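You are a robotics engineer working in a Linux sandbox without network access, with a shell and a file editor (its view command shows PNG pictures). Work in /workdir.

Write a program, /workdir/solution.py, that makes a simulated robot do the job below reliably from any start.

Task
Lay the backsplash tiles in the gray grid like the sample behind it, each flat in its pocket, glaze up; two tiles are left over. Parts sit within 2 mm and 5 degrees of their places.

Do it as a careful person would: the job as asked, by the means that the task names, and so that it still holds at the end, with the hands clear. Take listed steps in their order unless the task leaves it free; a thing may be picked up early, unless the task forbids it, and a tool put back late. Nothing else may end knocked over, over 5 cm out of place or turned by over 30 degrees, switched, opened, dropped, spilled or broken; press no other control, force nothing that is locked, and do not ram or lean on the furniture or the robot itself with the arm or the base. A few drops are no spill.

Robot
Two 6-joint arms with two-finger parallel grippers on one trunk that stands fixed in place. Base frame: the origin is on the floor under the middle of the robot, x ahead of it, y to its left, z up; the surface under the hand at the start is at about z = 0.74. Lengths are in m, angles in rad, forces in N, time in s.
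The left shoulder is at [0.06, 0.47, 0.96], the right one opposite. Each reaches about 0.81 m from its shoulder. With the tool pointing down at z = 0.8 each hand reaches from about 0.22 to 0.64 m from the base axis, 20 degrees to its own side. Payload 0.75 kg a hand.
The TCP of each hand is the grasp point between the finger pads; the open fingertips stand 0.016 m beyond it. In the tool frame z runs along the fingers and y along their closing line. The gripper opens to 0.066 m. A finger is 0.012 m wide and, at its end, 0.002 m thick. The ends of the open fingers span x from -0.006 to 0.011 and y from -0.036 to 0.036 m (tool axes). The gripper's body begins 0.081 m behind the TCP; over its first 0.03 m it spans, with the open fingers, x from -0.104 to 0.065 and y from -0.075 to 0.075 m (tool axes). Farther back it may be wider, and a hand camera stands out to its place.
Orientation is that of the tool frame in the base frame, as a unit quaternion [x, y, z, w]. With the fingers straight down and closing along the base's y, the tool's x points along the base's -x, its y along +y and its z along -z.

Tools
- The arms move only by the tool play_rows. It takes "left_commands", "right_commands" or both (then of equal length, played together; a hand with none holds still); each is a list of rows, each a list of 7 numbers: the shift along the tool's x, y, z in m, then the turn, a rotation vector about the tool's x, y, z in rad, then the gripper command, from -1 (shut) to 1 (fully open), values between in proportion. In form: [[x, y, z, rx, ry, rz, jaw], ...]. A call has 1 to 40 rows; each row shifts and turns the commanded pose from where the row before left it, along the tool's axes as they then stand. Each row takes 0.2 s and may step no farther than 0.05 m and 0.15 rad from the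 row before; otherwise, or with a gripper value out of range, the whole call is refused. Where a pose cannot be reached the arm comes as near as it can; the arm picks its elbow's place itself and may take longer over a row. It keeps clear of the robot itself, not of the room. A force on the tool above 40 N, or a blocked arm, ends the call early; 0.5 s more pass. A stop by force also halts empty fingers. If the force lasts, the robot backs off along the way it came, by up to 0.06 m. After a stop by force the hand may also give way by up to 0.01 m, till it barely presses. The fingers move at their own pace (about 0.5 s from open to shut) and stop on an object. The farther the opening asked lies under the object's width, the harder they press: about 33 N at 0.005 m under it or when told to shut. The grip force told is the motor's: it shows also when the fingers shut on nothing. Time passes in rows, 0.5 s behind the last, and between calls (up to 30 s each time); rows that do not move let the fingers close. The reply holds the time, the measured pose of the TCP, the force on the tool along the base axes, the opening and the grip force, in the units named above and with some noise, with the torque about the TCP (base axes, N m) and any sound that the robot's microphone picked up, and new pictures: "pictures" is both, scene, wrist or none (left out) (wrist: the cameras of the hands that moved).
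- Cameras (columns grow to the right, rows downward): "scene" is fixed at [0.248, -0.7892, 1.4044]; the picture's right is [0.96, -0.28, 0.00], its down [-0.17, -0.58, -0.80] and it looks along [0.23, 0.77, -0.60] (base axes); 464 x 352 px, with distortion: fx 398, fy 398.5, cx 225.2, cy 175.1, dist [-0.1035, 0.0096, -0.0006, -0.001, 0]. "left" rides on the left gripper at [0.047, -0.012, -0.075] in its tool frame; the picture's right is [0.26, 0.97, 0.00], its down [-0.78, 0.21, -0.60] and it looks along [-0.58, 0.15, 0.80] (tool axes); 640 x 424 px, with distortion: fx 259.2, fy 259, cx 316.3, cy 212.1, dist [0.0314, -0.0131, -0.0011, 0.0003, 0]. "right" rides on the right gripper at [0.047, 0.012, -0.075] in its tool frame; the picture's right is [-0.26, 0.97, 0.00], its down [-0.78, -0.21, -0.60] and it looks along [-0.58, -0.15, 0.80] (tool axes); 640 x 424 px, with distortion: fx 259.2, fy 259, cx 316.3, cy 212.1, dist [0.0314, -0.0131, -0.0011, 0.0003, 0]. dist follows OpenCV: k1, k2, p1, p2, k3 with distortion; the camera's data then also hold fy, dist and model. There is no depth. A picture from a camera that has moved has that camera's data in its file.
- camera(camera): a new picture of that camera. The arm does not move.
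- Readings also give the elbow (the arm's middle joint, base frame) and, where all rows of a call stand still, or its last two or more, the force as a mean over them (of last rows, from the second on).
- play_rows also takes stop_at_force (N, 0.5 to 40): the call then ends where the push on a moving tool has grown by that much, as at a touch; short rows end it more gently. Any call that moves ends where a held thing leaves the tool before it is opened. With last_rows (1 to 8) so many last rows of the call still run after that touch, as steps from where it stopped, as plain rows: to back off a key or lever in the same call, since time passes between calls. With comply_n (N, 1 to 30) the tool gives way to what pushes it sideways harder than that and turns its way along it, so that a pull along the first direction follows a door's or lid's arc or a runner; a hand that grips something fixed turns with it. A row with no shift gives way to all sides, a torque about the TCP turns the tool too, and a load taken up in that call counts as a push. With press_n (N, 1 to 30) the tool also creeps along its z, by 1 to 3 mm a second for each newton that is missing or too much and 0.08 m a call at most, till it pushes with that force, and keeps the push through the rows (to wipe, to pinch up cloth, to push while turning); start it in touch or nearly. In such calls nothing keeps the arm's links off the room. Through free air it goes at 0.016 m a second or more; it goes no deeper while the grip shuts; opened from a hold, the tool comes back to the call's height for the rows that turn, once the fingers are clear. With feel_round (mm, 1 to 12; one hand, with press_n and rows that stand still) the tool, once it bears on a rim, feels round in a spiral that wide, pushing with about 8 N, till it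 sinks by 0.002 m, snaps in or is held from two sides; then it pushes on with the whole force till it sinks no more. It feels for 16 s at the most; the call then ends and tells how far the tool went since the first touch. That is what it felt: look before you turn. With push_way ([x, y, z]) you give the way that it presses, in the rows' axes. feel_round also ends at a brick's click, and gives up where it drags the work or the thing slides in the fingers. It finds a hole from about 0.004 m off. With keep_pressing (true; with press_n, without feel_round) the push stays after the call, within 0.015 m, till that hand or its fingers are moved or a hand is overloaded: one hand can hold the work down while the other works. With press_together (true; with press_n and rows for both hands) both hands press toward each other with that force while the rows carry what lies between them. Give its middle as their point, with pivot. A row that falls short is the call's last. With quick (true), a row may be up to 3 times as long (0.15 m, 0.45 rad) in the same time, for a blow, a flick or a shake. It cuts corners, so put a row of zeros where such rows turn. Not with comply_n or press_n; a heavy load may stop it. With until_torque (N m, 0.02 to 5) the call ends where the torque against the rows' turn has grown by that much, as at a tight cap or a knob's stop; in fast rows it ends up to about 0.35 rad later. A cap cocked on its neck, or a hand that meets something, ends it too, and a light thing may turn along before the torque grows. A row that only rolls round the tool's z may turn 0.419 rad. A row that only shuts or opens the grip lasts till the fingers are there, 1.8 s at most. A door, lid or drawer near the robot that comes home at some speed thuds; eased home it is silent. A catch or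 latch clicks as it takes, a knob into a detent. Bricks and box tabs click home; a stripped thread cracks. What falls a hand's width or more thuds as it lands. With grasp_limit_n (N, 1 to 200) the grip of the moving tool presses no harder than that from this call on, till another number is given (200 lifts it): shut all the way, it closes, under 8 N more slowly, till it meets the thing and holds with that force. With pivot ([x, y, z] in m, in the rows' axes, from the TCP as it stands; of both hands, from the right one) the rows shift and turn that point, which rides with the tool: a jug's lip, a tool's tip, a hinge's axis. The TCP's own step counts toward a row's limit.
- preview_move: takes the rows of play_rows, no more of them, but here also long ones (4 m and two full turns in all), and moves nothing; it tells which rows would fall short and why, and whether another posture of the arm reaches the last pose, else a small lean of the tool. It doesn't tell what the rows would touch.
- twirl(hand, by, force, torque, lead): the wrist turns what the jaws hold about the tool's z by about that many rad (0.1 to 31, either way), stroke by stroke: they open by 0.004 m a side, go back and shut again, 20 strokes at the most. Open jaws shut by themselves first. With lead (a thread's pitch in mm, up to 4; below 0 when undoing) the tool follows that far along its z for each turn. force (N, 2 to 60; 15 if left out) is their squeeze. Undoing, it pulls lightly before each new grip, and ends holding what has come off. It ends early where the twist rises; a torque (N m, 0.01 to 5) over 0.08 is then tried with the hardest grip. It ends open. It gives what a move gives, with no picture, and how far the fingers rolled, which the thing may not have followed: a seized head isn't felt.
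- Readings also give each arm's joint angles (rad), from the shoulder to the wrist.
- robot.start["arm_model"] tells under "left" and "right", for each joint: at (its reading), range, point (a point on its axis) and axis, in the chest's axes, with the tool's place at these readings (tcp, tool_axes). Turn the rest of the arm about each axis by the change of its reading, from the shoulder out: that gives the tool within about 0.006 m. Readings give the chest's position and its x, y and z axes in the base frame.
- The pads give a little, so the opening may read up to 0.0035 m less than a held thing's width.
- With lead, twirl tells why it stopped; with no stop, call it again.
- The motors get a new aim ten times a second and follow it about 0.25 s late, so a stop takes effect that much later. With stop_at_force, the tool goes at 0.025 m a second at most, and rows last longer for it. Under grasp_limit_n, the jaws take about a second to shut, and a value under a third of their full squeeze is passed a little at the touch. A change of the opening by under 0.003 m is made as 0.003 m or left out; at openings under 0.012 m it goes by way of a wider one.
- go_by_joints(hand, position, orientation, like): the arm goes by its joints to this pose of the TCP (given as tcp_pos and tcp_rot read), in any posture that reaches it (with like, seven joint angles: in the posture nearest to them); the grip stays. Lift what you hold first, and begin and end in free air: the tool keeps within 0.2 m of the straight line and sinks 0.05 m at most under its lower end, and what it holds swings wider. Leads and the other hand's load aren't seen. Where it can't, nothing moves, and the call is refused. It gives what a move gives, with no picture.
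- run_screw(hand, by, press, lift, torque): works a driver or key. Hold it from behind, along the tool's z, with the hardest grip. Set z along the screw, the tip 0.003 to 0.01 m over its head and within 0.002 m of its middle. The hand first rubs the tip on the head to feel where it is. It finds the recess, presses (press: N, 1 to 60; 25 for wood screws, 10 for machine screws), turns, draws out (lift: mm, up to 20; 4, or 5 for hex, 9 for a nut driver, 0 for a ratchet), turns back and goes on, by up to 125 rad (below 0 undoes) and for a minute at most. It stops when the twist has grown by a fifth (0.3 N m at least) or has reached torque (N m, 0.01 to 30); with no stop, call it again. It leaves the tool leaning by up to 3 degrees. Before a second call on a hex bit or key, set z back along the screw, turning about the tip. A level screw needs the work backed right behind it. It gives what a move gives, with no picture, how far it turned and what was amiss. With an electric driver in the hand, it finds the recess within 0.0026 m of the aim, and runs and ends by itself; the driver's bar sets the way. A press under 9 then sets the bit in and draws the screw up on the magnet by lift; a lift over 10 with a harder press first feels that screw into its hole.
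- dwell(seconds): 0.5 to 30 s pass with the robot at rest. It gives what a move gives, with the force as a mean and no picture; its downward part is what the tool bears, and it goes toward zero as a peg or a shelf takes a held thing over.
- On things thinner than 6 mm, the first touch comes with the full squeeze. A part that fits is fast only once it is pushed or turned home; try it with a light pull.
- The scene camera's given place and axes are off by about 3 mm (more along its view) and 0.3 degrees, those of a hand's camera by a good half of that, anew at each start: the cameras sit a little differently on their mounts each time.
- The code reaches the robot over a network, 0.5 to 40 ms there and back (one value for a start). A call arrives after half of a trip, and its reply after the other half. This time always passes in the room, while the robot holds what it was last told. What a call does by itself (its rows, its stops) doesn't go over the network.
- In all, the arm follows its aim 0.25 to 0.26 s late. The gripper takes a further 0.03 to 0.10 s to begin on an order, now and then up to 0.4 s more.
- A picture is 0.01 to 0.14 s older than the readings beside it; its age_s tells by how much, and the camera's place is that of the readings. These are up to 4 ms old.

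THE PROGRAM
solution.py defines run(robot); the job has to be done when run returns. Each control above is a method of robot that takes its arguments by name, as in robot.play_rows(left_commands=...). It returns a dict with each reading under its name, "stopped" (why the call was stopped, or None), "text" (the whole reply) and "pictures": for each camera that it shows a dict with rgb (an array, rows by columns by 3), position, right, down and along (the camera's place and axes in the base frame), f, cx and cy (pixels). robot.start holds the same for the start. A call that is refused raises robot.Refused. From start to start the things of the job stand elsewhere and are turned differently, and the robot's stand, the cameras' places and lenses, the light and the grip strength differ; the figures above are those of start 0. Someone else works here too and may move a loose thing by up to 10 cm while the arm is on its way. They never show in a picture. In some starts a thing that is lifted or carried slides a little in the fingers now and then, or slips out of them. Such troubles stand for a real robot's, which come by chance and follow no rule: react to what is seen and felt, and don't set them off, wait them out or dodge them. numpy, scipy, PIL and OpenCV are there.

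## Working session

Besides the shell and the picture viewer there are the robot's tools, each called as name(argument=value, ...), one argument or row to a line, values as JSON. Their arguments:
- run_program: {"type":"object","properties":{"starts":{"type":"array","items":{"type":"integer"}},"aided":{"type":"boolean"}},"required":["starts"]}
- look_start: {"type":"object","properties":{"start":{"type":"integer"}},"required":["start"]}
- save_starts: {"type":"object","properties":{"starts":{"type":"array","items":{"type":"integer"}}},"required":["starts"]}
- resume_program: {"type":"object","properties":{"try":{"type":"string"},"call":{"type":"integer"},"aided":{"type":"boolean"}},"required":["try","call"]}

Start 0 reads:
clock: 0.0
left_tcp_pos: [0.3249, 0.1408, 1.055]
left_tcp_rot: [0.002, 1.0, 0.009, -0.007]
left_wrist_force: [-0.2, -0.1, -0.2]
left_torque: [0.01, -0.02, 0.0]
left_grip_width: 0.0659
left_gripper_force: 0.1
left_joint angles: [0.894, 0.232, 0.0, 1.283, 0.0, 1.648, 0.888]
left_elbow: [0.1401, 0.371, 1.2379]
right_tcp_pos: [0.3286, -0.129, 0.9896]
right_tcp_rot: [-0.002, 1.0, -0.009, -0.007]
right_wrist_force: [0.7, -0.4, -0.5]
right_torque: [-0.04, 0.01, 0.03]
right_grip_width: 0.0659
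right_gripper_force: 0.1
right_joint angles: [0.904, 0.284, 0.0, 1.426, 0.0, 1.454, 0.899]
right_elbow: [0.1472, -0.359, 1.2312]
chest position: [-0.0, -0.0, 0.9599]
chest axes: [[1.0, -0.0004, 0.0], [0.0004, 1.0, 0.0], [0.0, 0.0, 1.0]]
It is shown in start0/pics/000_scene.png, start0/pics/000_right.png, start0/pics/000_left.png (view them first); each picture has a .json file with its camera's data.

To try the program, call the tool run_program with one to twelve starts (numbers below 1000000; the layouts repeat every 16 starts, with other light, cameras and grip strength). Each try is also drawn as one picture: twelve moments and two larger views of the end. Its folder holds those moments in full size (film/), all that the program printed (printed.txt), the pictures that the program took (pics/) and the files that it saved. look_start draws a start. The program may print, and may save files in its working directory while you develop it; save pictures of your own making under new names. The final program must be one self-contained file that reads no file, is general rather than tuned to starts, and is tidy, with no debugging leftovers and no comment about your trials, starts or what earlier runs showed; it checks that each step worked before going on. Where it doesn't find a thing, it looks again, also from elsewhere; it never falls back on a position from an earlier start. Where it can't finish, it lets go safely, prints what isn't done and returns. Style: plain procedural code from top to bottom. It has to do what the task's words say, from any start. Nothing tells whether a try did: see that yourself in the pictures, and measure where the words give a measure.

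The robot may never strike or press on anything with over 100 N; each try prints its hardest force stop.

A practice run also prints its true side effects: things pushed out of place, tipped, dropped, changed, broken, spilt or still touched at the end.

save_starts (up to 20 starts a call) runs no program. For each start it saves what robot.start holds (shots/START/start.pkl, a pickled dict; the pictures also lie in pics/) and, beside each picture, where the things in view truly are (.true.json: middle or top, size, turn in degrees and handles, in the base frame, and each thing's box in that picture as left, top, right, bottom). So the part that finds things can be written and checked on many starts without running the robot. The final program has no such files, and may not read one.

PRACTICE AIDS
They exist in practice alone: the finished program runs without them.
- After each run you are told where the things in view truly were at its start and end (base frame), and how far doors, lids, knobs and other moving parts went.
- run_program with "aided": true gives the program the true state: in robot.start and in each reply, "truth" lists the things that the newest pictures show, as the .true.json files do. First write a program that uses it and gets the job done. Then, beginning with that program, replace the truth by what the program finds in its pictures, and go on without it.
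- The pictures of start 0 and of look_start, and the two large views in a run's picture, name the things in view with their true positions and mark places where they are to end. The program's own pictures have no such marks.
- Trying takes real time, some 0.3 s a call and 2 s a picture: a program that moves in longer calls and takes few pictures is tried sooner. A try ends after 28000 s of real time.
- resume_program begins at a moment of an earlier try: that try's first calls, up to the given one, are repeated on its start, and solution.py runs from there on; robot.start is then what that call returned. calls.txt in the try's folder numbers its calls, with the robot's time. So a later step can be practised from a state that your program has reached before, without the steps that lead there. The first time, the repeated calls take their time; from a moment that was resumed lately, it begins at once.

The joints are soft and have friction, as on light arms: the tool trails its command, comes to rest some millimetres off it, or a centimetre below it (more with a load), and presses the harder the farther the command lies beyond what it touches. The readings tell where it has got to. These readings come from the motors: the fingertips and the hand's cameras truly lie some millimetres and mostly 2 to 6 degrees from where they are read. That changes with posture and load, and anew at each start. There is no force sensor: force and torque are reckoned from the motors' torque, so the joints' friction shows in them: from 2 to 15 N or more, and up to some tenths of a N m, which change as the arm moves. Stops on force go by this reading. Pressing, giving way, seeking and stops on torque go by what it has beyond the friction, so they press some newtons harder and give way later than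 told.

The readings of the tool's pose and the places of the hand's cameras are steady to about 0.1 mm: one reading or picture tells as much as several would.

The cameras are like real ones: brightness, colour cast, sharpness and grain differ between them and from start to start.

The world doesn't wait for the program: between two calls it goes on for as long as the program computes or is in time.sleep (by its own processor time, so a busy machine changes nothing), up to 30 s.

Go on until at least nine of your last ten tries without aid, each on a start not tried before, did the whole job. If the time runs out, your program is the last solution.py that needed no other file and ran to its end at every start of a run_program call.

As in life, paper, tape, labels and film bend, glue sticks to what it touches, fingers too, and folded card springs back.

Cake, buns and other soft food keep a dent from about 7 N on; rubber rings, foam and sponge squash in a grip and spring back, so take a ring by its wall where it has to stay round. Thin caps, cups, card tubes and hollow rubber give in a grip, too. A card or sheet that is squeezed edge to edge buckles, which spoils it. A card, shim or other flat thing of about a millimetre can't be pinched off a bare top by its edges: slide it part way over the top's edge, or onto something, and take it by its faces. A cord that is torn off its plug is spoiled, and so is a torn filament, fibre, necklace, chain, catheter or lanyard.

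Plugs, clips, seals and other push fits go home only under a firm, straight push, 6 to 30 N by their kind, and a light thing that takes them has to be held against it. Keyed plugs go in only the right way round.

```bash
cd /workdir; ls -laR . | head -50; cat start0/pics/*.json; nproc; free -g; python3 -c "import cv2, scipy, numpy; print(cv2.__version__, scipy.__version__, numpy.__version__)"
```

```text
.:
total 16
drwxr-xr-x  4 agent agent 4096 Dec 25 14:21 .
drwxr-xr-x 22 root  root  4096 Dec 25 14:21 ..
drwxr-xr-x  2 agent agent 4096 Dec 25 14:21 pics
drwxr-xr-x  3 agent agent 4096 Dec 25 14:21 start0

./pics:
total 8
drwxr-xr-x 2 agent agent 4096 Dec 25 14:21 .
drwxr-xr-x 4 agent agent 4096 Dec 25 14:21 ..

./start0:
total 12
drwxr-xr-x 3 agent agent 4096 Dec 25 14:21 .
drwxr-xr-x 4 agent agent 4096 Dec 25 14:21 ..
drwxr-xr-x 2 agent agent 4096 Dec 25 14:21 pics

./start0/pics:
total 1060
drwxr-xr-x 2 agent agent   4096 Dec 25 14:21 .
drwxr-xr-x 3 agent agent   4096 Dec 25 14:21 ..
-rw-r--r-- 1 agent agent    277 Jan  1  1970 000_left.json
-rw-r--r-- 1 agent agent 354089 Jan  1  1970 000_left.png
-rw-r--r-- 1 agent agent    278 Jan  1  1970 000_right.json
-rw-r--r-- 1 agent agent 443745 Jan  1  1970 000_right.png
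-rw-r--r-- 1 agent agent    276 Jan  1  1970 000_scene.json
-rw-r--r-- 1 agent agent 260895 Jan  1  1970 000_scene.png
{"position": [0.2777, 0.1275, 1.1305], "right": [-0.2521, 0.9675, 0.0195], "down": [0.7852, 0.1927, 0.5885], "along": [0.5656, 0.1636, -0.8083], "f": 259.2, "cx": 316.3, "cy": 212.1, "fy": 259.0, "dist": [0.0314, -0.0131, -0.0011, 0.0003, 0], "model": "radial", "age_s": 0.051}{"position": [0.2824, -0.115, 1.0647], "right": [0.2524, 0.9674, -0.0212], "down": [0.7854, -0.192, 0.5885], "along": [0.5652, -0.1652, -0.8082], "f": 259.2, "cx": 316.3, "cy": 212.1, "fy": 259.0, "dist": [0.0314, -0.0131, -0.0011, 0.0003, 0], "model": "radial", "age_s": 0.022}{"position": [0.248, -0.7892, 1.4044], "right": [0.9591, -0.283, 0.0], "down": [-0.1697, -0.5751, -0.8003], "along": [0.2265, 0.7676, -0.5996], "f": 398.0, "cx": 225.2, "cy": 175.1, "fy": 398.5, "dist": [-0.1035, 0.0096, -0.0006, -0.001, 0], "model": "radial", "age_s": 0.019}2
               total        used        free      shared  buff/cache   available
Mem:               3           0           3           0           0           3
Swap:              0           0           0
4.12.0 1.16.1 2.3.5
```

View /workdir/start0/pics/000_scene.png

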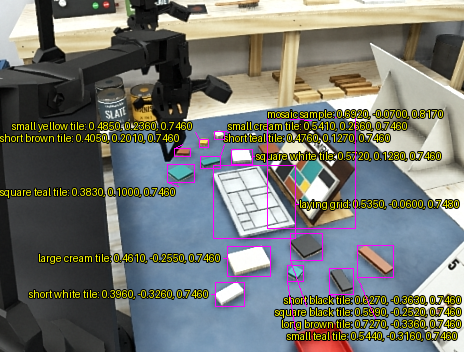

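View /workdir/start0/pics/000_right.png

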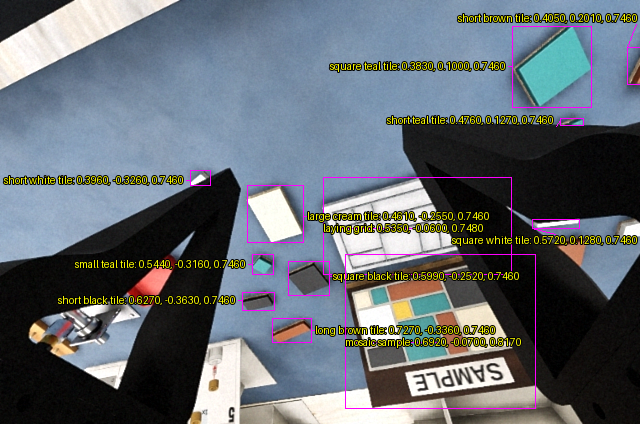

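View /workdir/start0/pics/000_left.png

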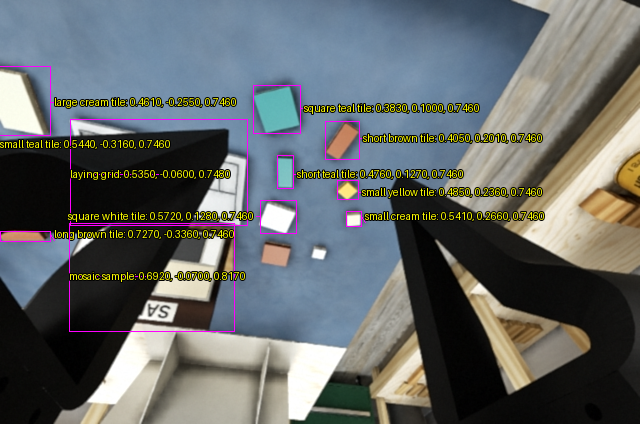

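save_starts(
  starts=[0,1,2,3,4,5,6,7,8,9,10,11,12,13,14,15],
)

```text
shots/0: start.pkl, pics/000_scene.true.json, pics/000_right.true.json, pics/000_left.true.json
shots/1: start.pkl, pics/000_scene.true.json, pics/000_right.true.json, pics/000_left.true.json
shots/2: start.pkl, pics/000_scene.true.json, pics/000_right.true.json, pics/000_left.true.json
shots/3: start.pkl, pics/000_scene.true.json, pics/000_right.true.json, pics/000_left.true.json
shots/4: start.pkl, pics/000_scene.true.json, pics/000_right.true.json, pics/000_left.true.json
shots/5: start.pkl, pics/000_scene.true.json, pics/000_right.true.json, pics/000_left.true.json
shots/6: start.pkl, pics/000_scene.true.json, pics/000_right.true.json, pics/000_left.true.json
shots/7: start.pkl, pics/000_scene.true.json, pics/000_right.true.json, pics/000_left.true.json
shots/8: start.pkl, pics/000_scene.true.json, pics/000_right.true.json, pics/000_left.true.json
shots/9: start.pkl, pics/000_scene.true.json, pics/000_right.true.json, pics/000_left.true.json
shots/10: start.pkl, pics/000_scene.true.json, pics/000_right.true.json, pics/000_left.true.json
shots/11: start.pkl, pics/000_scene.true.json, pics/000_right.true.json, pics/000_left.true.json
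shots/12: start.pkl, pics/000_scene.true.json, pics/000_right.true.json, pics/000_left.true.json
shots/13: start.pkl, pics/000_scene.true.json, pics/000_right.true.json, pics/000_left.true.json
shots/14: start.pkl, pics/000_scene.true.json, pics/000_right.true.json, pics/000_left.true.json
shots/15: start.pkl, pics/000_scene.true.json, pics/000_right.true.json, pics/000_left.true.json
```

look_start(
  start=1,
)

```text
clock: 0.0
left_tcp_pos: [0.3527, 0.225, 1.0743]
left_tcp_rot: [0.003, 1.0, 0.006, -0.008]
left_wrist_force: [-0.1, 0.6, -0.7]
left_torque: [0.01, 0.0, 0.0]
left_grip_width: 0.066
left_gripper_force: 0.1
left_joint angles: [0.696, 0.091, 0.0, 1.412, 0.0, 1.66, 0.691]
left_elbow: [0.126, 0.415, 1.2528]
right_tcp_pos: [0.279, -0.0743, 1.0625]
right_tcp_rot: [-0.002, 1.0, -0.009, -0.004]
right_wrist_force: [-0.9, -0.8, 0.1]
right_torque: [-0.02, 0.03, -0.01]
right_grip_width: 0.066
right_gripper_force: 0.0
right_joint angles: [1.066, 0.351, 0.0, 1.084, 0.0, 1.728, 1.061]
right_elbow: [0.137, -0.331, 1.2211]
chest position: [-0.0001, -0.0001, 0.96]
chest axes: [[1.0, -0.0004, 0.0], [0.0004, 1.0, 0.0], [0.0, 0.0, 1.0]]
pictures: runs/002_start1/pics/000_scene.png, runs/002_start1/pics/000_right.png, runs/002_start1/pics/000_left.png
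```

```bash
cd /workdir; ls -R shots/0 runs; cat shots/0/pics/000_scene.true.json; echo; cat shots/0/pics/000_left.true.json; python3 -c "
import pickle
d=pickle.load(open('shots/0/start.pkl','rb'))
for k,v in d.items():
    if k=='pictures':
        for c,p in v.items(): print(c,{a:(b if a!='rgb' else b.shape) for a,b in p.items()})
    else: print(k,v)
"
```

```text
runs:
002_start1

runs/002_start1:
pics

runs/002_start1/pics:
000_left.json
000_left.png
000_right.json
000_right.png
000_scene.json
000_scene.png

shots/0:
pics
start.pkl

shots/0/pics:
000_left.json
000_left.png
000_left.true.json
000_right.json
000_right.png
000_right.true.json
000_scene.json
000_scene.png
000_scene.true.json
{"time_s": 0.0, "things": [{"name": "laying grid", "centre": [0.535, -0.06, 0.748], "size": [0.248, 0.136, 0.016], "yaw": -90.0, "tilt": 0, "foot_top_z": [0.74, 0.756], "box": [213, 165, 295, 238]}, {"name": "large cream tile", "centre": [0.461, -0.255, 0.746], "size": [0.081, 0.053, 0.012], "yaw": 2.0, "tilt": 0, "foot_top_z": [0.74, 0.752], "box": [227, 246, 270, 276]}, {"name": "short brown tile", "centre": [0.405, 0.201, 0.746], "size": [0.053, 0.025, 0.012], "yaw": -18.0, "tilt": 0, "foot_top_z": [0.74, 0.752], "box": [174, 148, 190, 156]}, {"name": "square teal tile", "centre": [0.383, 0.1, 0.746], "size": [0.053, 0.053, 0.012], "yaw": -63.0, "tilt": 0, "foot_top_z": [0.74, 0.752], "box": [167, 164, 194, 182]}, {"name": "short black tile", "centre": [0.627, -0.363, 0.746], "size": [0.053, 0.025, 0.012], "yaw": -90.0, "tilt": 0, "foot_top_z": [0.74, 0.752], "box": [329, 268, 353, 294]}, {"name": "square white tile", "centre": [0.572, 0.128, 0.746], "size": [0.053, 0.053, 0.012], "yaw": -100.0, "tilt": 0, "foot_top_z": [0.74, 0.752], "box": [231, 149, 252, 164]}, {"name": "short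 white tile", "centre": [0.396, -0.326, 0.746], "size": [0.053, 0.025, 0.012], "yaw": 19.0, "tilt": 0, "foot_top_z": [0.74, 0.752], "box": [215, 282, 244, 306]}, {"name": "square black tile", "centre": [0.599, -0.252, 0.746], "size": [0.053, 0.053, 0.012], "yaw": -78.0, "tilt": 0, "foot_top_z": [0.74, 0.752], "box": [290, 233, 322, 260]}, {"name": "short teal tile", "centre": [0.476, 0.127, 0.746], "size": [0.053, 0.025, 0.012], "yaw": 11.0, "tilt": 0, "foot_top_z": [0.74, 0.752], "box": [200, 156, 220, 168]}, {"name": "small yellow tile", "centre": [0.485, 0.236, 0.746], "size": [0.025, 0.025, 0.012], "yaw": -119.0, "tilt": 0, "foot_top_z": [0.74, 0.752], "box": [199, 139, 208, 147]}, {"name": "long brown tile", "centre": [0.727, -0.336, 0.746], "size": [0.081, 0.025, 0.012], "yaw": -74.0, "tilt": 0, "foot_top_z": [0.74, 0.752], "box": [357, 245, 393, 277]}, {"name": "small teal tile", "centre": [0.544, -0.316, 0.746], "size": [0.025, 0.025, 0.012], "yaw": -55.0, "tilt": 0, "foot_top_z": [0.74, 0.752], "box": [287, 265, 303, 281]}, {"name": "small cream tile", "centre": [0.541, 0.266, 0.746], "size": [0.025, 0.025, 0.012], "yaw": -72.0, "tilt": 0, "foot_top_z": [0.74, 0.752], "box": [214, 131, 224, 139]}, {"name": "mosaic sample", "centre": [0.692, -0.07, 0.817], "size": [0.248, 0.127, 0.154], "yaw": -87.0, "tilt": 0, "foot_top_z": [0.74, 0.894], "box": [267, 117, 355, 228]}]}
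{"time_s": 0.0, "things": [{"name": "laying grid", "centre": [0.535, -0.06, 0.748], "size": [0.248, 0.136, 0.016], "yaw": -90.0, "tilt": 0, "foot_top_z": [0.74, 0.756], "box": [70, 119, 247, 225]}, {"name": "large cream tile", "centre": [0.461, -0.255, 0.746], "size": [0.081, 0.053, 0.012], "yaw": 2.0, "tilt": 0, "foot_top_z": [0.74, 0.752], "box": [-12, 66, 50, 135]}, {"name": "short brown tile", "centre": [0.405, 0.201, 0.746], "size": [0.053, 0.025, 0.012], "yaw": -18.0, "tilt": 0, "foot_top_z": [0.74, 0.752], "box": [325, 121, 359, 159]}, {"name": "square teal tile", "centre": [0.383, 0.1, 0.746], "size": [0.053, 0.053, 0.012], "yaw": -63.0, "tilt": 0, "foot_top_z": [0.74, 0.752], "box": [253, 85, 300, 133]}, {"name": "short black tile", "centre": [0.627, -0.363, 0.746], "size": [0.053, 0.025, 0.012], "yaw": -90.0, "tilt": 0, "foot_top_z": [0.74, 0.752]}, {"name": "square white tile", "centre": [0.572, 0.128, 0.746], "size": [0.053, 0.053, 0.012], "yaw": -100.0, "tilt": 0, "foot_top_z": [0.74, 0.752], "box": [260, 200, 296, 233]}, {"name": "short white tile", "centre": [0.396, -0.326, 0.746], "size": [0.053, 0.025, 0.012], "yaw": 19.0, "tilt": 0, "foot_top_z": [0.74, 0.752]}, {"name": "square black tile", "centre": [0.599, -0.252, 0.746], "size": [0.053, 0.053, 0.012], "yaw": -78.0, "tilt": 0, "foot_top_z": [0.74, 0.752]}, {"name": "short teal tile", "centre": [0.476, 0.127, 0.746], "size": [0.053, 0.025, 0.012], "yaw": 11.0, "tilt": 0, "foot_top_z": [0.74, 0.752], "box": [277, 155, 293, 188]}, {"name": "small yellow tile", "centre": [0.485, 0.236, 0.746], "size": [0.025, 0.025, 0.012], "yaw": -119.0, "tilt": 0, "foot_top_z": [0.74, 0.752], "box": [337, 180, 358, 199]}, {"name": "long brown tile", "centre": [0.727, -0.336, 0.746], "size": [0.081, 0.025, 0.012], "yaw":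 -74.0, "tilt": 0, "foot_top_z": [0.74, 0.752], "box": [0, 231, 50, 241]}, {"name": "small teal tile", "centre": [0.544, -0.316, 0.746], "size": [0.025, 0.025, 0.012], "yaw": -55.0, "tilt": 0, "foot_top_z": [0.74, 0.752], "box": [-13, 136, -2, 140]}, {"name": "small cream tile", "centre": [0.541, 0.266, 0.746], "size": [0.025, 0.025, 0.012], "yaw": -72.0, "tilt": 0, "foot_top_z": [0.74, 0.752], "box": [346, 211, 361, 226]}, {"name": "mosaic sample", "centre": [0.692, -0.07, 0.817], "size": [0.248, 0.127, 0.154], "yaw": -87.0, "tilt": 0, "foot_top_z": [0.74, 0.894], "box": [69, 223, 234, 331]}]}stopped None
text clock: 0.0
left_tcp_pos: [0.3249, 0.1408, 1.055]
left_tcp_rot: [0.002, 1.0, 0.009, -0.007]
left_wrist_force: [-0.2, -0.1, -0.2]
left_torque: [0.01, -0.02, 0.0]
left_grip_width: 0.0659
left_gripper_force: 0.1
left_joint angles: [0.894, 0.232, 0.0, 1.283, 0.0, 1.648, 0.888]
left_elbow: [0.1401, 0.371, 1.2379]
right_tcp_pos: [0.3286, -0.129, 0.9896]
right_tcp_rot: [-0.002, 1.0, -0.009, -0.007]
right_wrist_force: [0.7, -0.4, -0.5]
right_torque: [-0.04, 0.01, 0.03]
right_grip_width: 0.0659
right_gripper_force: 0.1
right_joint angles: [0.904, 0.284, 0.0, 1.426, 0.0, 1.454, 0.899]
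right_elbow: [0.1472, -0.359, 1.2312]
chest position: [-0.0, -0.0, 0.9599]
chest axes: [[1.0, -0.0004, 0.0], [0.0004, 1.0, 0.0], [0.0, 0.0, 1.0]]
clock 0.0
left_tcp_pos [0.3249, 0.1408, 1.055]
left_tcp_rot [0.002, 1.0, 0.009, -0.007]
left_wrist_force [-0.2, -0.1, -0.2]
left_torque [0.01, -0.02, 0.0]
left_grip_width 0.0659
left_gripper_force 0.1
left_joint angles [0.894, 0.232, 0.0, 1.283, 0.0, 1.648, 0.888]
left_elbow [0.1401, 0.371, 1.2379]
right_tcp_pos [0.3286, -0.129, 0.9896]
right_tcp_rot [-0.002, 1.0, -0.009, -0.007]
right_wrist_force [0.7, -0.4, -0.5]
right_torque [-0.04, 0.01, 0.03]
right_grip_width 0.0659
right_gripper_force 0.1
right_joint angles [0.904, 0.284, 0.0, 1.426, 0.0, 1.454, 0.899]
right_elbow [0.1472, -0.359, 1.2312]
chest position [-0.0, -0.0, 0.9599]
chest axes [[1.0, -0.0004, 0.0], [0.0004, 1.0, 0.0], [0.0, 0.0, 1.0]]
scene {'position': array([ 0.248 , -0.7892,  1.4044]), 'right': array([ 0.9591, -0.283 ,  0.    ]), 'down': array([-0.1697, -0.5751, -0.8003]), 'along': array([ 0.2265,  0.7676, -0.5996]), 'f': 398.0, 'cx': 225.2, 'cy': 175.1, 'fy': 398.5, 'dist': array([-0.1035,  0.0096, -0.0006, -0.001 ,  0.    ]), 'model': 'radial', 'age_s': 0.019, 'rgb': (352, 464, 3)}
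right {'position': array([ 0.2824, -0.115 ,  1.0647]), 'right': array([ 0.2524,  0.9674, -0.0212]), 'down': array([ 0.7854, -0.192 ,  0.5885]), 'along': array([ 0.5652, -0.1652, -0.8082]), 'f': 259.2, 'cx': 316.3, 'cy': 212.1, 'fy': 259.0, 'dist': array([ 0.0314, -0.0131, -0.0011,  0.0003,  0.    ]), 'model': 'radial', 'age_s': 0.022, 'rgb': (424, 640, 3)}
left {'position': array([0.2777, 0.1275, 1.1305]), 'right': array([-0.2521,  0.9675,  0.0195]), 'down': array([0.7852, 0.1927, 0.5885]), 'along': array([ 0.5656,  0.1636, -0.8083]), 'f': 259.2, 'cx': 316.3, 'cy': 212.1, 'fy': 259.0, 'dist': array([ 0.0314, -0.0131, -0.0011,  0.0003,  0.    ]), 'model': 'radial', 'age_s': 0.051, 'rgb': (424, 640, 3)}
arm_model {'left': {'at': [0.89291, 0.233, 0.00017, 1.28229, 0.00035, 1.64829, 0.88855], 'range': [[-3.05433, 3.05433], [-1.81514, 1.22173], [0.0, 0.0], [0.03491, 3.10669], [-3.05433, 3.05433], [-1.8326, 2.19911], [-3.05433, 3.05433]], 'point': [[0.06, 0.47, -0.0481], [0.06, 0.47, 0.0], [0.06, 0.47, 0.0], [0.1398, 0.3709, 0.2781], [0.265, 0.2154, 0.2892], [0.3276, 0.1376, 0.2948], [0.3262, 0.1394, 0.1901]], 'axis': [[0.0, 0.0, -1.0], [0.7789, 0.6271, 0.0], [0.0, 0.0, 0.0], [0.7789, 0.6271, 0.0], [-0.6262, 0.7777, -0.0555], [0.7789, 0.6271, -0.0004], [0.014, -0.0168, 0.9998]], 'slides': [False, False, False, False, False, False, False], 'tcp': [0.3249, 0.141, 0.0951], 'tool_axes': [[-0.9999, 0.0034, 0.0133], [0.0036, 0.9999, 0.0168], [-0.0132, 0.0168, -0.9998]]}, 'right': {'at': [0.90356, 0.28519, 0.0, 1.42593, 0.00017, 1.45316, 0.89867], 'range': [[-3.05433, 3.05433], [-1.81514, 1.22173], [0.0, 0.0], [0.03491, 3.10669], [-3.05433, 3.05433], [-1.8326, 2.19911], [-3.05433, 3.05433]], 'point': [[0.06, -0.47, -0.048], [0.06, -0.47, 0.0], [0.06, -0.47, 0.0], [0.1476, -0.3588, 0.2711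], [0.2702, -0.2033, 0.2432], [0.3314, -0.1255, 0.2292], [0.33, -0.1273, 0.1245]], 'axis': [[0.0, 0.0, 1.0], [-0.7855, 0.6189, 0.0], [0.0, 0.0, 0.0], [-0.7855, 0.6189, 0.0], [0.6128, 0.7778, -0.1398], [-0.7855, 0.6189, 0.0002], [-0.0141, -0.0176, -0.9997]], 'slides': [False, False, False, False, False, False, False], 'tcp': [0.3287, -0.129, 0.0295], 'tool_axes': [[-0.9999, -0.0038, 0.0134], [-0.0041, 0.9998, -0.0175], [-0.0133, -0.0176, -0.9998]]}}
```

View /workdir/runs/002_start1/pics/000_scene.png

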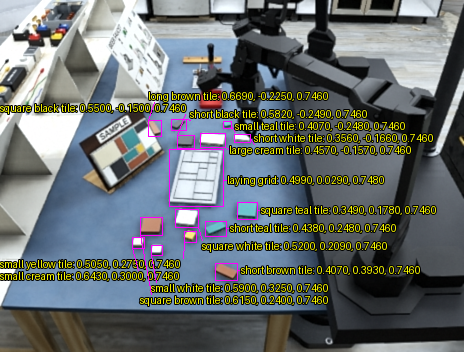

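```bash
cd /workdir; mkdir -p dev; cat > dev/summ.py <<'E'
import json,pickle,numpy as np,cv2
for s in range(16):
    d=pickle.load(open(f'shots/{s}/start.pkl','rb'))
    th={}
    for c in ['scene','left','right']:
        for t in json.load(open(f'shots/{s}/pics/000_{c}.true.json'))['things']: th[t['name']]=t
    print('== start',s,'scene',d['pictures']['scene']['position'],d['pictures']['scene']['rgb'].shape,d['pictures']['scene']['f'],d['pictures']['left']['rgb'].shape,d['pictures']['left']['f'],d['pictures']['right']['f'], d['left_tcp_pos'], d['right_tcp_pos'], d['chest position'], d['arm_model']['left']['point'][1])
    for n in sorted(th):
        t=th[n]; print('   ',n,t['centre'],t['size'],t['yaw'],t['tilt'],t['foot_top_z'])
E
python3 dev/summ.py | head -150
python3 - <<'E'
import pickle,numpy as np,cv2
for k in range(4):
    ims=[]
    for s in range(4*k,4*k+4):
        d=pickle.load(open(f'/workdir/shots/{s}/start.pkl','rb'))
        im=d['pictures']['scene']['rgb'][:,:,::-1]
        im=cv2.resize(im,(928,704),interpolation=cv2.INTER_CUBIC)
        ims.append(im)
    cv2.imwrite(f'/workdir/dev/sc{k}.png',np.vstack([np.hstack(ims[:2]),np.hstack(ims[2:])]))
E
```

```text
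== start 0 scene [ 0.248  -0.7892  1.4044] (352, 464, 3) 398.0 (424, 640, 3) 259.2 259.2 [0.3249, 0.1408, 1.055] [0.3286, -0.129, 0.9896] [-0.0, -0.0, 0.9599] [0.06, 0.47, 0.0]
    large cream tile [0.461, -0.255, 0.746] [0.081, 0.053, 0.012] 2.0 0 [0.74, 0.752]
    laying grid [0.535, -0.06, 0.748] [0.248, 0.136, 0.016] -90.0 0 [0.74, 0.756]
    long brown tile [0.727, -0.336, 0.746] [0.081, 0.025, 0.012] -74.0 0 [0.74, 0.752]
    mosaic sample [0.692, -0.07, 0.817] [0.248, 0.127, 0.154] -87.0 0 [0.74, 0.894]
    short black tile [0.627, -0.363, 0.746] [0.053, 0.025, 0.012] -90.0 0 [0.74, 0.752]
    short brown tile [0.405, 0.201, 0.746] [0.053, 0.025, 0.012] -18.0 0 [0.74, 0.752]
    short teal tile [0.476, 0.127, 0.746] [0.053, 0.025, 0.012] 11.0 0 [0.74, 0.752]
    short white tile [0.396, -0.326, 0.746] [0.053, 0.025, 0.012] 19.0 0 [0.74, 0.752]
    small cream tile [0.541, 0.266, 0.746] [0.025, 0.025, 0.012] -72.0 0 [0.74, 0.752]
    small teal tile [0.544, -0.316, 0.746] [0.025, 0.025, 0.012] -55.0 0 [0.74, 0.752]
    small yellow tile [0.485, 0.236, 0.746] [0.025, 0.025, 0.012] -119.0 0 [0.74, 0.752]
    square black tile [0.599, -0.252, 0.746] [0.053, 0.053, 0.012] -78.0 0 [0.74, 0.752]
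    square teal tile [0.383, 0.1, 0.746] [0.053, 0.053, 0.012] -63.0 0 [0.74, 0.752]
    square white tile [0.572, 0.128, 0.746] [0.053, 0.053, 0.012] -100.0 0 [0.74, 0.752]
== start 1 scene [0.3981 1.0569 1.6513] (352, 464, 3) 440.7 (424, 640, 3) 259.2 259.2 [0.3527, 0.225, 1.0743] [0.279, -0.0743, 1.0625] [-0.0001, -0.0001, 0.96] [0.06, 0.47, 0.0]
    large cream tile [0.457, -0.157, 0.746] [0.081, 0.053, 0.012] -8.0 0 [0.74, 0.752]
    laying grid [0.499, 0.029, 0.748] [0.248, 0.136, 0.016] -94.0 0 [0.74, 0.756]
    long brown tile [0.669, -0.225, 0.746] [0.081, 0.025, 0.012] -63.0 0 [0.74, 0.752]
    short black tile [0.582, -0.249, 0.746] [0.053, 0.025, 0.012] -120.0 0 [0.74, 0.752]
    short brown tile [0.407, 0.393, 0.746] [0.053, 0.025, 0.012] -29.0 0 [0.74, 0.752]
    short teal tile [0.438, 0.248, 0.746] [0.053, 0.025, 0.012] 29.0 0 [0.74, 0.752]
    short white tile [0.356, -0.166, 0.746] [0.053, 0.025, 0.012] -11.0 0 [0.74, 0.752]
    small cream tile [0.643, 0.3, 0.746] [0.025, 0.025, 0.012] -89.0 0 [0.74, 0.752]
    small teal tile [0.407, -0.248, 0.746] [0.025, 0.025, 0.012] -69.0 0 [0.74, 0.752]
    small white tile [0.59, 0.325, 0.746] [0.025, 0.025, 0.012] -90.0 0 [0.74, 0.752]
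    small yellow tile [0.505, 0.275, 0.746] [0.025, 0.025, 0.012] 67.0 0 [0.74, 0.752]
    square black tile [0.55, -0.15, 0.746] [0.053, 0.053, 0.012] -95.0 0 [0.74, 0.752]
    square brown tile [0.615, 0.24, 0.746] [0.053, 0.053, 0.012] -90.0 0 [0.74, 0.752]
    square teal tile [0.349, 0.178, 0.746] [0.053, 0.053, 0.012] 174.0 0 [0.74, 0.752]
    square white tile [0.52, 0.209, 0.746] [0.053, 0.053, 0.012] -98.0 0 [0.74, 0.752]
== start 2 scene [ 0.2092 -0.2479  1.7781] (352, 464, 3) 440.7 (424, 640, 3) 259.2 259.2 [0.333, 0.1169, 1.0375] [0.3883, -0.1517, 0.9502] [0.0001, -0.0001, 0.9599] [0.06, 0.47, 0.0]
    large cream tile [0.376, -0.229, 0.746] [0.081, 0.053, 0.012] 12.0 0 [0.74, 0.752]
    laying grid [0.471, -0.069, 0.748] [0.248, 0.136, 0.016] -20.0 0 [0.74, 0.756]
    long brown tile [0.623, -0.355, 0.746] [0.081, 0.025, 0.012] -80.0 0 [0.74, 0.752]
    mosaic sample [0.719, -0.15, 0.817] [0.248, 0.127, 0.154] -85.0 0 [0.74, 0.894]
    short black tile [0.567, -0.292, 0.746] [0.053, 0.025, 0.012] -66.0 0 [0.74, 0.752]
    short brown tile [0.569, 0.305, 0.746] [0.053, 0.025, 0.012] -19.0 0 [0.74, 0.752]
    short teal tile [0.533, 0.208, 0.746] [0.053, 0.025, 0.012] 1.0 0 [0.74, 0.752]
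    short white tile [0.4, -0.388, 0.746] [0.053, 0.025, 0.012] 122.0 0 [0.74, 0.752]
    small cream tile [0.488, 0.278, 0.746] [0.025, 0.025, 0.012] -87.0 0 [0.74, 0.752]
    small teal tile [0.388, -0.307, 0.746] [0.025, 0.025, 0.012] -60.0 0 [0.74, 0.752]
    small white tile [0.59, 0.225, 0.746] [0.025, 0.025, 0.012] -90.0 0 [0.74, 0.752]
    small yellow tile [0.402, 0.085, 0.746] [0.025, 0.025, 0.012] -106.0 0 [0.74, 0.752]
    square black tile [0.485, -0.226, 0.746] [0.053, 0.053, 0.012] -89.0 0 [0.74, 0.752]
    square brown tile [0.615, 0.14, 0.746] [0.053, 0.053, 0.012] -90.0 0 [0.74, 0.752]
    square teal tile [0.402, 0.154, 0.746] [0.053, 0.053, 0.012] -93.0 0 [0.74, 0.752]
    square white tile [0.523, 0.127, 0.746] [0.053, 0.053, 0.012] -84.0 0 [0.74, 0.752]
== start 3 scene [0.1519 0.3897 1.6459] (352, 464, 3) 358.6 (424, 640, 3) 259.2 259.2 [0.2685, 0.1096, 1.0621] [0.3541, -0.2216, 1.0176] [-0.0, -0.0001, 0.96] [0.06, 0.47, 0.0]
    large cream tile [0.44, -0.289, 0.746] [0.081, 0.053, 0.012] -10.0 0 [0.74, 0.752]
    laying grid [0.443, -0.105, 0.748] [0.248, 0.136, 0.016] -96.0 0 [0.74, 0.756]
    long brown tile [0.599, -0.414, 0.746] [0.081, 0.025, 0.012] -104.0 0 [0.74, 0.752]
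    mosaic sample [0.715, -0.093, 0.817] [0.248, 0.127, 0.154] -88.0 0 [0.74, 0.894]
    short black tile [0.541, -0.292, 0.746] [0.053, 0.025, 0.012] -83.0 0 [0.74, 0.752]
    short brown tile [0.446, 0.244, 0.746] [0.053, 0.025, 0.012] -50.0 0 [0.74, 0.752]
    short teal tile [0.532, 0.109, 0.746] [0.053, 0.025, 0.012] 14.0 0 [0.74, 0.752]
    short white tile [0.525, -0.408, 0.746] [0.053, 0.025, 0.012] -146.0 0 [0.74, 0.752]
    small cream tile [0.505, 0.219, 0.746] [0.025, 0.025, 0.012] -91.0 0 [0.74, 0.752]
    small teal tile [0.343, -0.29, 0.746] [0.025, 0.025, 0.012] -52.0 0 [0.74, 0.752]
    small yellow tile [0.344, 0.169, 0.746] [0.025, 0.025, 0.012] 3.0 0 [0.74, 0.752]
    square black tile [0.632, -0.302, 0.746] [0.053, 0.053, 0.012] 173.0 0 [0.74, 0.752]
    square teal tile [0.438, 0.087, 0.746] [0.053, 0.053, 0.012] -57.0 0 [0.74, 0.752]
    square white tile [0.585, 0.002, 0.746] [0.053, 0.053, 0.012] -123.0 0 [0.74, 0.752]
== start 4 scene [ 0.2343 -0.8129  1.4035] (352, 464, 3) 389.7 (424, 640, 3) 259.2 259.2 [0.2766, 0.0872, 1.067] [0.3658, -0.2002, 0.9701] [0.0, -0.0001, 0.96] [0.06, 0.47, 0.0]
    large cream tile [0.474, -0.295, 0.746] [0.081, 0.053, 0.012] 11.0 0 [0.74, 0.752]
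    laying grid [0.585, -0.106, 0.748] [0.248, 0.136, 0.016] -91.0 0 [0.74, 0.756]
    long brown tile [0.697, -0.389, 0.746] [0.081, 0.025, 0.012] -118.0 0 [0.74, 0.752]
    mosaic sample [0.762, -0.107, 0.817] [0.248, 0.127, 0.154] -80.0 0 [0.74, 0.894]
    short black tile [0.603, -0.322, 0.746] [0.053, 0.025, 0.012] -97.0 0 [0.74, 0.752]
    short brown tile [0.446, 0.138, 0.746] [0.053, 0.025, 0.012] 3.0 0 [0.74, 0.752]
    short teal tile [0.533, 0.092, 0.746] [0.053, 0.025, 0.012] 1.0 0 [0.74, 0.752]
    short white tile [0.521, -0.455, 0.746] [0.053, 0.025, 0.012] -31.0 0 [0.74, 0.752]
    small cream tile [0.538, 0.18, 0.746] [0.025, 0.025, 0.012] -101.0 0 [0.74, 0.752]
    small teal tile [0.506, -0.396, 0.746] [0.025, 0.025, 0.012] -124.0 0 [0.74, 0.752]
    small yellow tile [0.472, 0.081, 0.746] [0.025, 0.025, 0.012] -68.0 0 [0.74, 0.752]
    square black tile [0.69, -0.3, 0.746] [0.053, 0.053, 0.012] -87.0 0 [0.74, 0.752]
    square teal tile [0.434, -0.043, 0.746] [0.053, 0.053, 0.012] -89.0 0 [0.74, 0.752]
    square white tile [0.633, 0.092, 0.746] [0.053, 0.053, 0.012] -90.0 0 [0.74, 0.752]
== start 5 scene [-0.181  -0.7554  1.7608] (352, 464, 3) 440.7 (424, 640, 3) 259.2 259.2 [0.3681, 0.1979, 1.027] [0.3436, -0.0741, 0.9777] [-0.0001, 0.0001, 0.9599] [0.06, 0.47, 0.0]
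    large cream tile [0.391, -0.165, 0.746] [0.081, 0.053, 0.012] -20.0 0 [0.74, 0.752]
    laying grid [0.397, -0.012, 0.748] [0.248, 0.136, 0.016] -12.0 0 [0.74, 0.756]
    long brown tile [0.626, -0.325, 0.746] [0.081, 0.025, 0.012] -84.0 0 [0.74, 0.752]
    mosaic sample [0.704, -0.066, 0.817] [0.248, 0.127, 0.154] -98.0 0 [0.74, 0.894]
    short black tile [0.51, -0.293, 0.746] [0.053, 0.025, 0.012] -69.0 0 [0.74, 0.752]
    short brown tile [0.454, 0.361, 0.746] [0.053, 0.025, 0.012] 1.0 0 [0.74, 0.752]
    short teal tile [0.534, 0.225, 0.746] [0.053, 0.025, 0.012] -146.0 0 [0.74, 0.752]
    short white tile [0.531, -0.36, 0.746] [0.053, 0.025, 0.012] -16.0 0 [0.74, 0.752]
    small cream tile [0.565, 0.345, 0.746] [0.025, 0.025, 0.012] -75.0 0 [0.74, 0.752]
    small teal tile [0.408, -0.239, 0.746] [0.025, 0.025, 0.012] -85.0 0 [0.74, 0.752]
    small white tile [0.59, 0.275, 0.746] [0.025, 0.025, 0.012] -90.0 0 [0.74, 0.752]
    small yellow tile [0.442, 0.191, 0.746] [0.025, 0.025, 0.012] -55.0 0 [0.74, 0.752]
    square black tile [0.545, -0.203, 0.746] [0.053, 0.053, 0.012] -94.0 0 [0.74, 0.752]
    square brown tile [0.615, 0.19, 0.746] [0.053, 0.053, 0.012] -90.0 0 [0.74, 0.752]
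    square teal tile [0.365, 0.16, 0.746] [0.053, 0.053, 0.012] -71.0 0 [0.74, 0.752]
    square white tile [0.52, 0.148, 0.746] [0.053, 0.053, 0.012] -100.0 0 [0.74, 0.752]
== start 6 scene [-0.388  -1.2367  1.7852] (352, 464, 3) 440.7 (424, 640, 3) 259.2 259.2 [0.3891, 0.1505, 0.9698] [0.3299, -0.1236, 1.0078] [0.0001, 0.0001, 0.9602] [0.06, 0.47, 0.0]
    large cream tile [0.389, -0.252, 0.746] [0.081, 0.053, 0.012] -18.0 0 [0.74, 0.752]
    laying grid [0.483, -0.06, 0.748] [0.248, 0.136, 0.016] -107.0 0 [0.74, 0.756]
    long brown tile [0.638, -0.385, 0.746] [0.081, 0.025, 0.012] 109.0 0 [0.74, 0.752]
    mosaic sample [0.685, -0.082, 0.817] [0.248, 0.127, 0.154] -95.0 0 [0.74, 0.894]
    short black tile [0.506, -0.34, 0.746] [0.053, 0.025, 0.012] -74.0 0 [0.74, 0.752]
    short brown tile [0.337, 0.283, 0.746] [0.053, 0.025, 0.012] -12.0 0 [0.74, 0.752]
    short teal tile [0.515, 0.197, 0.746] [0.053, 0.025, 0.012] 0.0 0 [0.74, 0.752]
    short white tile [0.382, -0.344, 0.746] [0.053, 0.025, 0.012] -20.0 0 [0.74, 0.752]
    small cream tile [0.493, 0.27, 0.746] [0.025, 0.025, 0.012] -100.0 0 [0.74, 0.752]
    small teal tile [0.448, -0.335, 0.746] [0.025, 0.025, 0.012] 128.0 0 [0.74, 0.752]
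    small white tile [0.59, 0.225, 0.746] [0.025, 0.025, 0.012] -90.0 0 [0.74, 0.752]
    small yellow tile [0.39, 0.208, 0.746] [0.025, 0.025, 0.012] -105.0 0 [0.74, 0.752]
    square black tile [0.546, -0.246, 0.746] [0.053, 0.053, 0.012] -102.0 0 [0.74, 0.752]
    square brown tile [0.615, 0.14, 0.746] [0.053, 0.053, 0.012] -90.0 0 [0.74, 0.752]
    square teal tile [0.385, 0.127, 0.746] [0.053, 0.053, 0.012] -82.0 0 [0.74, 0.752]
    square white tile [0.529, 0.13, 0.746] [0.053, 0.053, 0.012] -97.0 0 [0.74, 0.752]
== start 7 scene [0.7095 1.0197 1.5466] (352, 464, 3) 440.7 (424, 640, 3) 259.2 259.2 [0.3511, 0.2277, 1.0705] [0.3446, -0.0696, 1.0229] [-0.0, 0.0001, 0.9598] [0.06, 0.47, 0.0]
    large cream tile [0.397, -0.185, 0.746] [0.081, 0.053, 0.012] 19.0 0 [0.74, 0.752]
    laying grid [0.543, -0.007, 0.748] [0.248, 0.136, 0.016] -82.0 0 [0.74, 0.756]
    long brown tile [0.622, -0.331, 0.746] [0.081, 0.025, 0.012] -57.0 0 [0.74, 0.752]
    short black tile [0.553, -0.279, 0.746] [0.053, 0.025, 0.012] -100.0 0 [0.74, 0.752]
    short brown tile [0.389, 0.297, 0.746] [0.053, 0.025, 0.012] 21.0 0 [0.74, 0.752]
    short teal tile [0.493, 0.184, 0.746] [0.053, 0.025, 0.012] -4.0 0 [0.74, 0.752]
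    short white tile [0.427, -0.303, 0.746] [0.053, 0.025, 0.012] -24.0 0 [0.74, 0.752]
    small cream tile [0.599, 0.341, 0.746] [0.025, 0.025, 0.012] -90.0 0 [0.74, 0.752]
    small teal tile [0.481, -0.167, 0.746] [0.025, 0.025, 0.012] -96.0 0 [0.74, 0.752]
    small white tile [0.64, 0.275, 0.746] [0.025, 0.025, 0.012] -90.0 0 [0.74, 0.752]
    small yellow tile [0.586, 0.236, 0.746] [0.025, 0.025, 0.012] -98.0 0 [0.74, 0.752]
    square black tile [0.553, -0.188, 0.746] [0.053, 0.053, 0.012] -71.0 0 [0.74, 0.752]
    square teal tile [0.416, 0.157, 0.746] [0.053, 0.053, 0.012] -94.0 0 [0.74, 0.752]
    square white tile [0.582, 0.17, 0.746] [0.053, 0.053, 0.012] -8.0 0 [0.74, 0.752]
== start 8 scene [ 0.2715 -0.1489  1.7964] (352, 464, 3) 440.7 (424, 640, 3) 259.2 259.2 [0.4039, 0.2251, 0.9714] [0.3334, -0.1147, 0.9809] [-0.0, 0.0001, 0.96] [0.06, 0.47, 0.0]
    large cream tile [0.397, -0.25, 0.746] [0.081, 0.053, 0.012] -22.0 0 [0.74, 0.752]
    laying grid [0.539, -0.054, 0.748] [0.248, 0.136, 0.016] -37.0 0 [0.74, 0.756]
    long brown tile [0.653, -0.284, 0.746] [0.081, 0.025, 0.012] -74.0 0 [0.74, 0.752]
    short black tile [0.567, -0.344, 0.746] [0.053, 0.025, 0.012] -34.0 0 [0.74, 0.752]
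    short brown tile [0.368, 0.209, 0.746] [0.053, 0.025, 0.012] -44.0 0 [0.74, 0.752]
    short teal tile [0.497, 0.243, 0.746] [0.053, 0.025, 0.012] -1.0 0 [0.74, 0.752]
    short white tile [0.493, -0.403, 0.746] [0.053, 0.025, 0.012] -18.0 0 [0.74, 0.752]
    small cream tile [0.63, 0.281, 0.746] [0.025, 0.025, 0.012] -101.0 0 [0.74, 0.752]
    small teal tile [0.419, -0.335, 0.746] [0.025, 0.025, 0.012] -102.0 0 [0.74, 0.752]
    small white tile [0.64, 0.225, 0.746] [0.025, 0.025, 0.012] -90.0 0 [0.74, 0.752]
    small yellow tile [0.432, 0.144, 0.746] [0.025, 0.025, 0.012] -70.0 0 [0.74, 0.752]
    square black tile [0.573, -0.247, 0.746] [0.053, 0.053, 0.012] -91.0 0 [0.74, 0.752]
    square brown tile [0.665, 0.14, 0.746] [0.053, 0.053, 0.012] -90.0 0 [0.74, 0.752]
    square teal tile [0.495, 0.129, 0.746] [0.053, 0.053, 0.012] -89.0 0 [0.74, 0.752]
    square white tile [0.565, 0.14, 0.746] [0.053, 0.053, 0.012] -87.0 0 [0.74, 0.752]
== start 9 scene [ 0.3062 -0.8008  1.3862] (352, 464, 3) 365.2 (424, 640, 3) 259.2 259.2 [0.3118, 0.1669, 1.0751] [0.3367, -0.105, 1.0106] [0.0001, 0.0001, 0.9601] [0.06, 0.47, 0.0]
    large cream tile [0.445, -0.261, 0.746] [0.081, 0.053, 0.012] 0.0 0 [0.74, 0.752]
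    laying grid [0.461, -0.065, 0.748] [0.248, 0.136, 0.016] -99.0 0 [0.74, 0.756]
    long brown tile [0.639, -0.303, 0.746] [0.081, 0.025, 0.012] -121.0 0 [0.74, 0.752]
    mosaic sample [0.714, -0.075, 0.817] [0.248, 0.127, 0.154] -83.0 0 [0.74, 0.894]
    short black tile [0.567, -0.36, 0.746] [0.053, 0.025, 0.012] -64.0 0 [0.74, 0.752]
    short brown tile [0.426, 0.292, 0.746] [0.053, 0.025, 0.012] 33.0 0 [0.74, 0.752]
```

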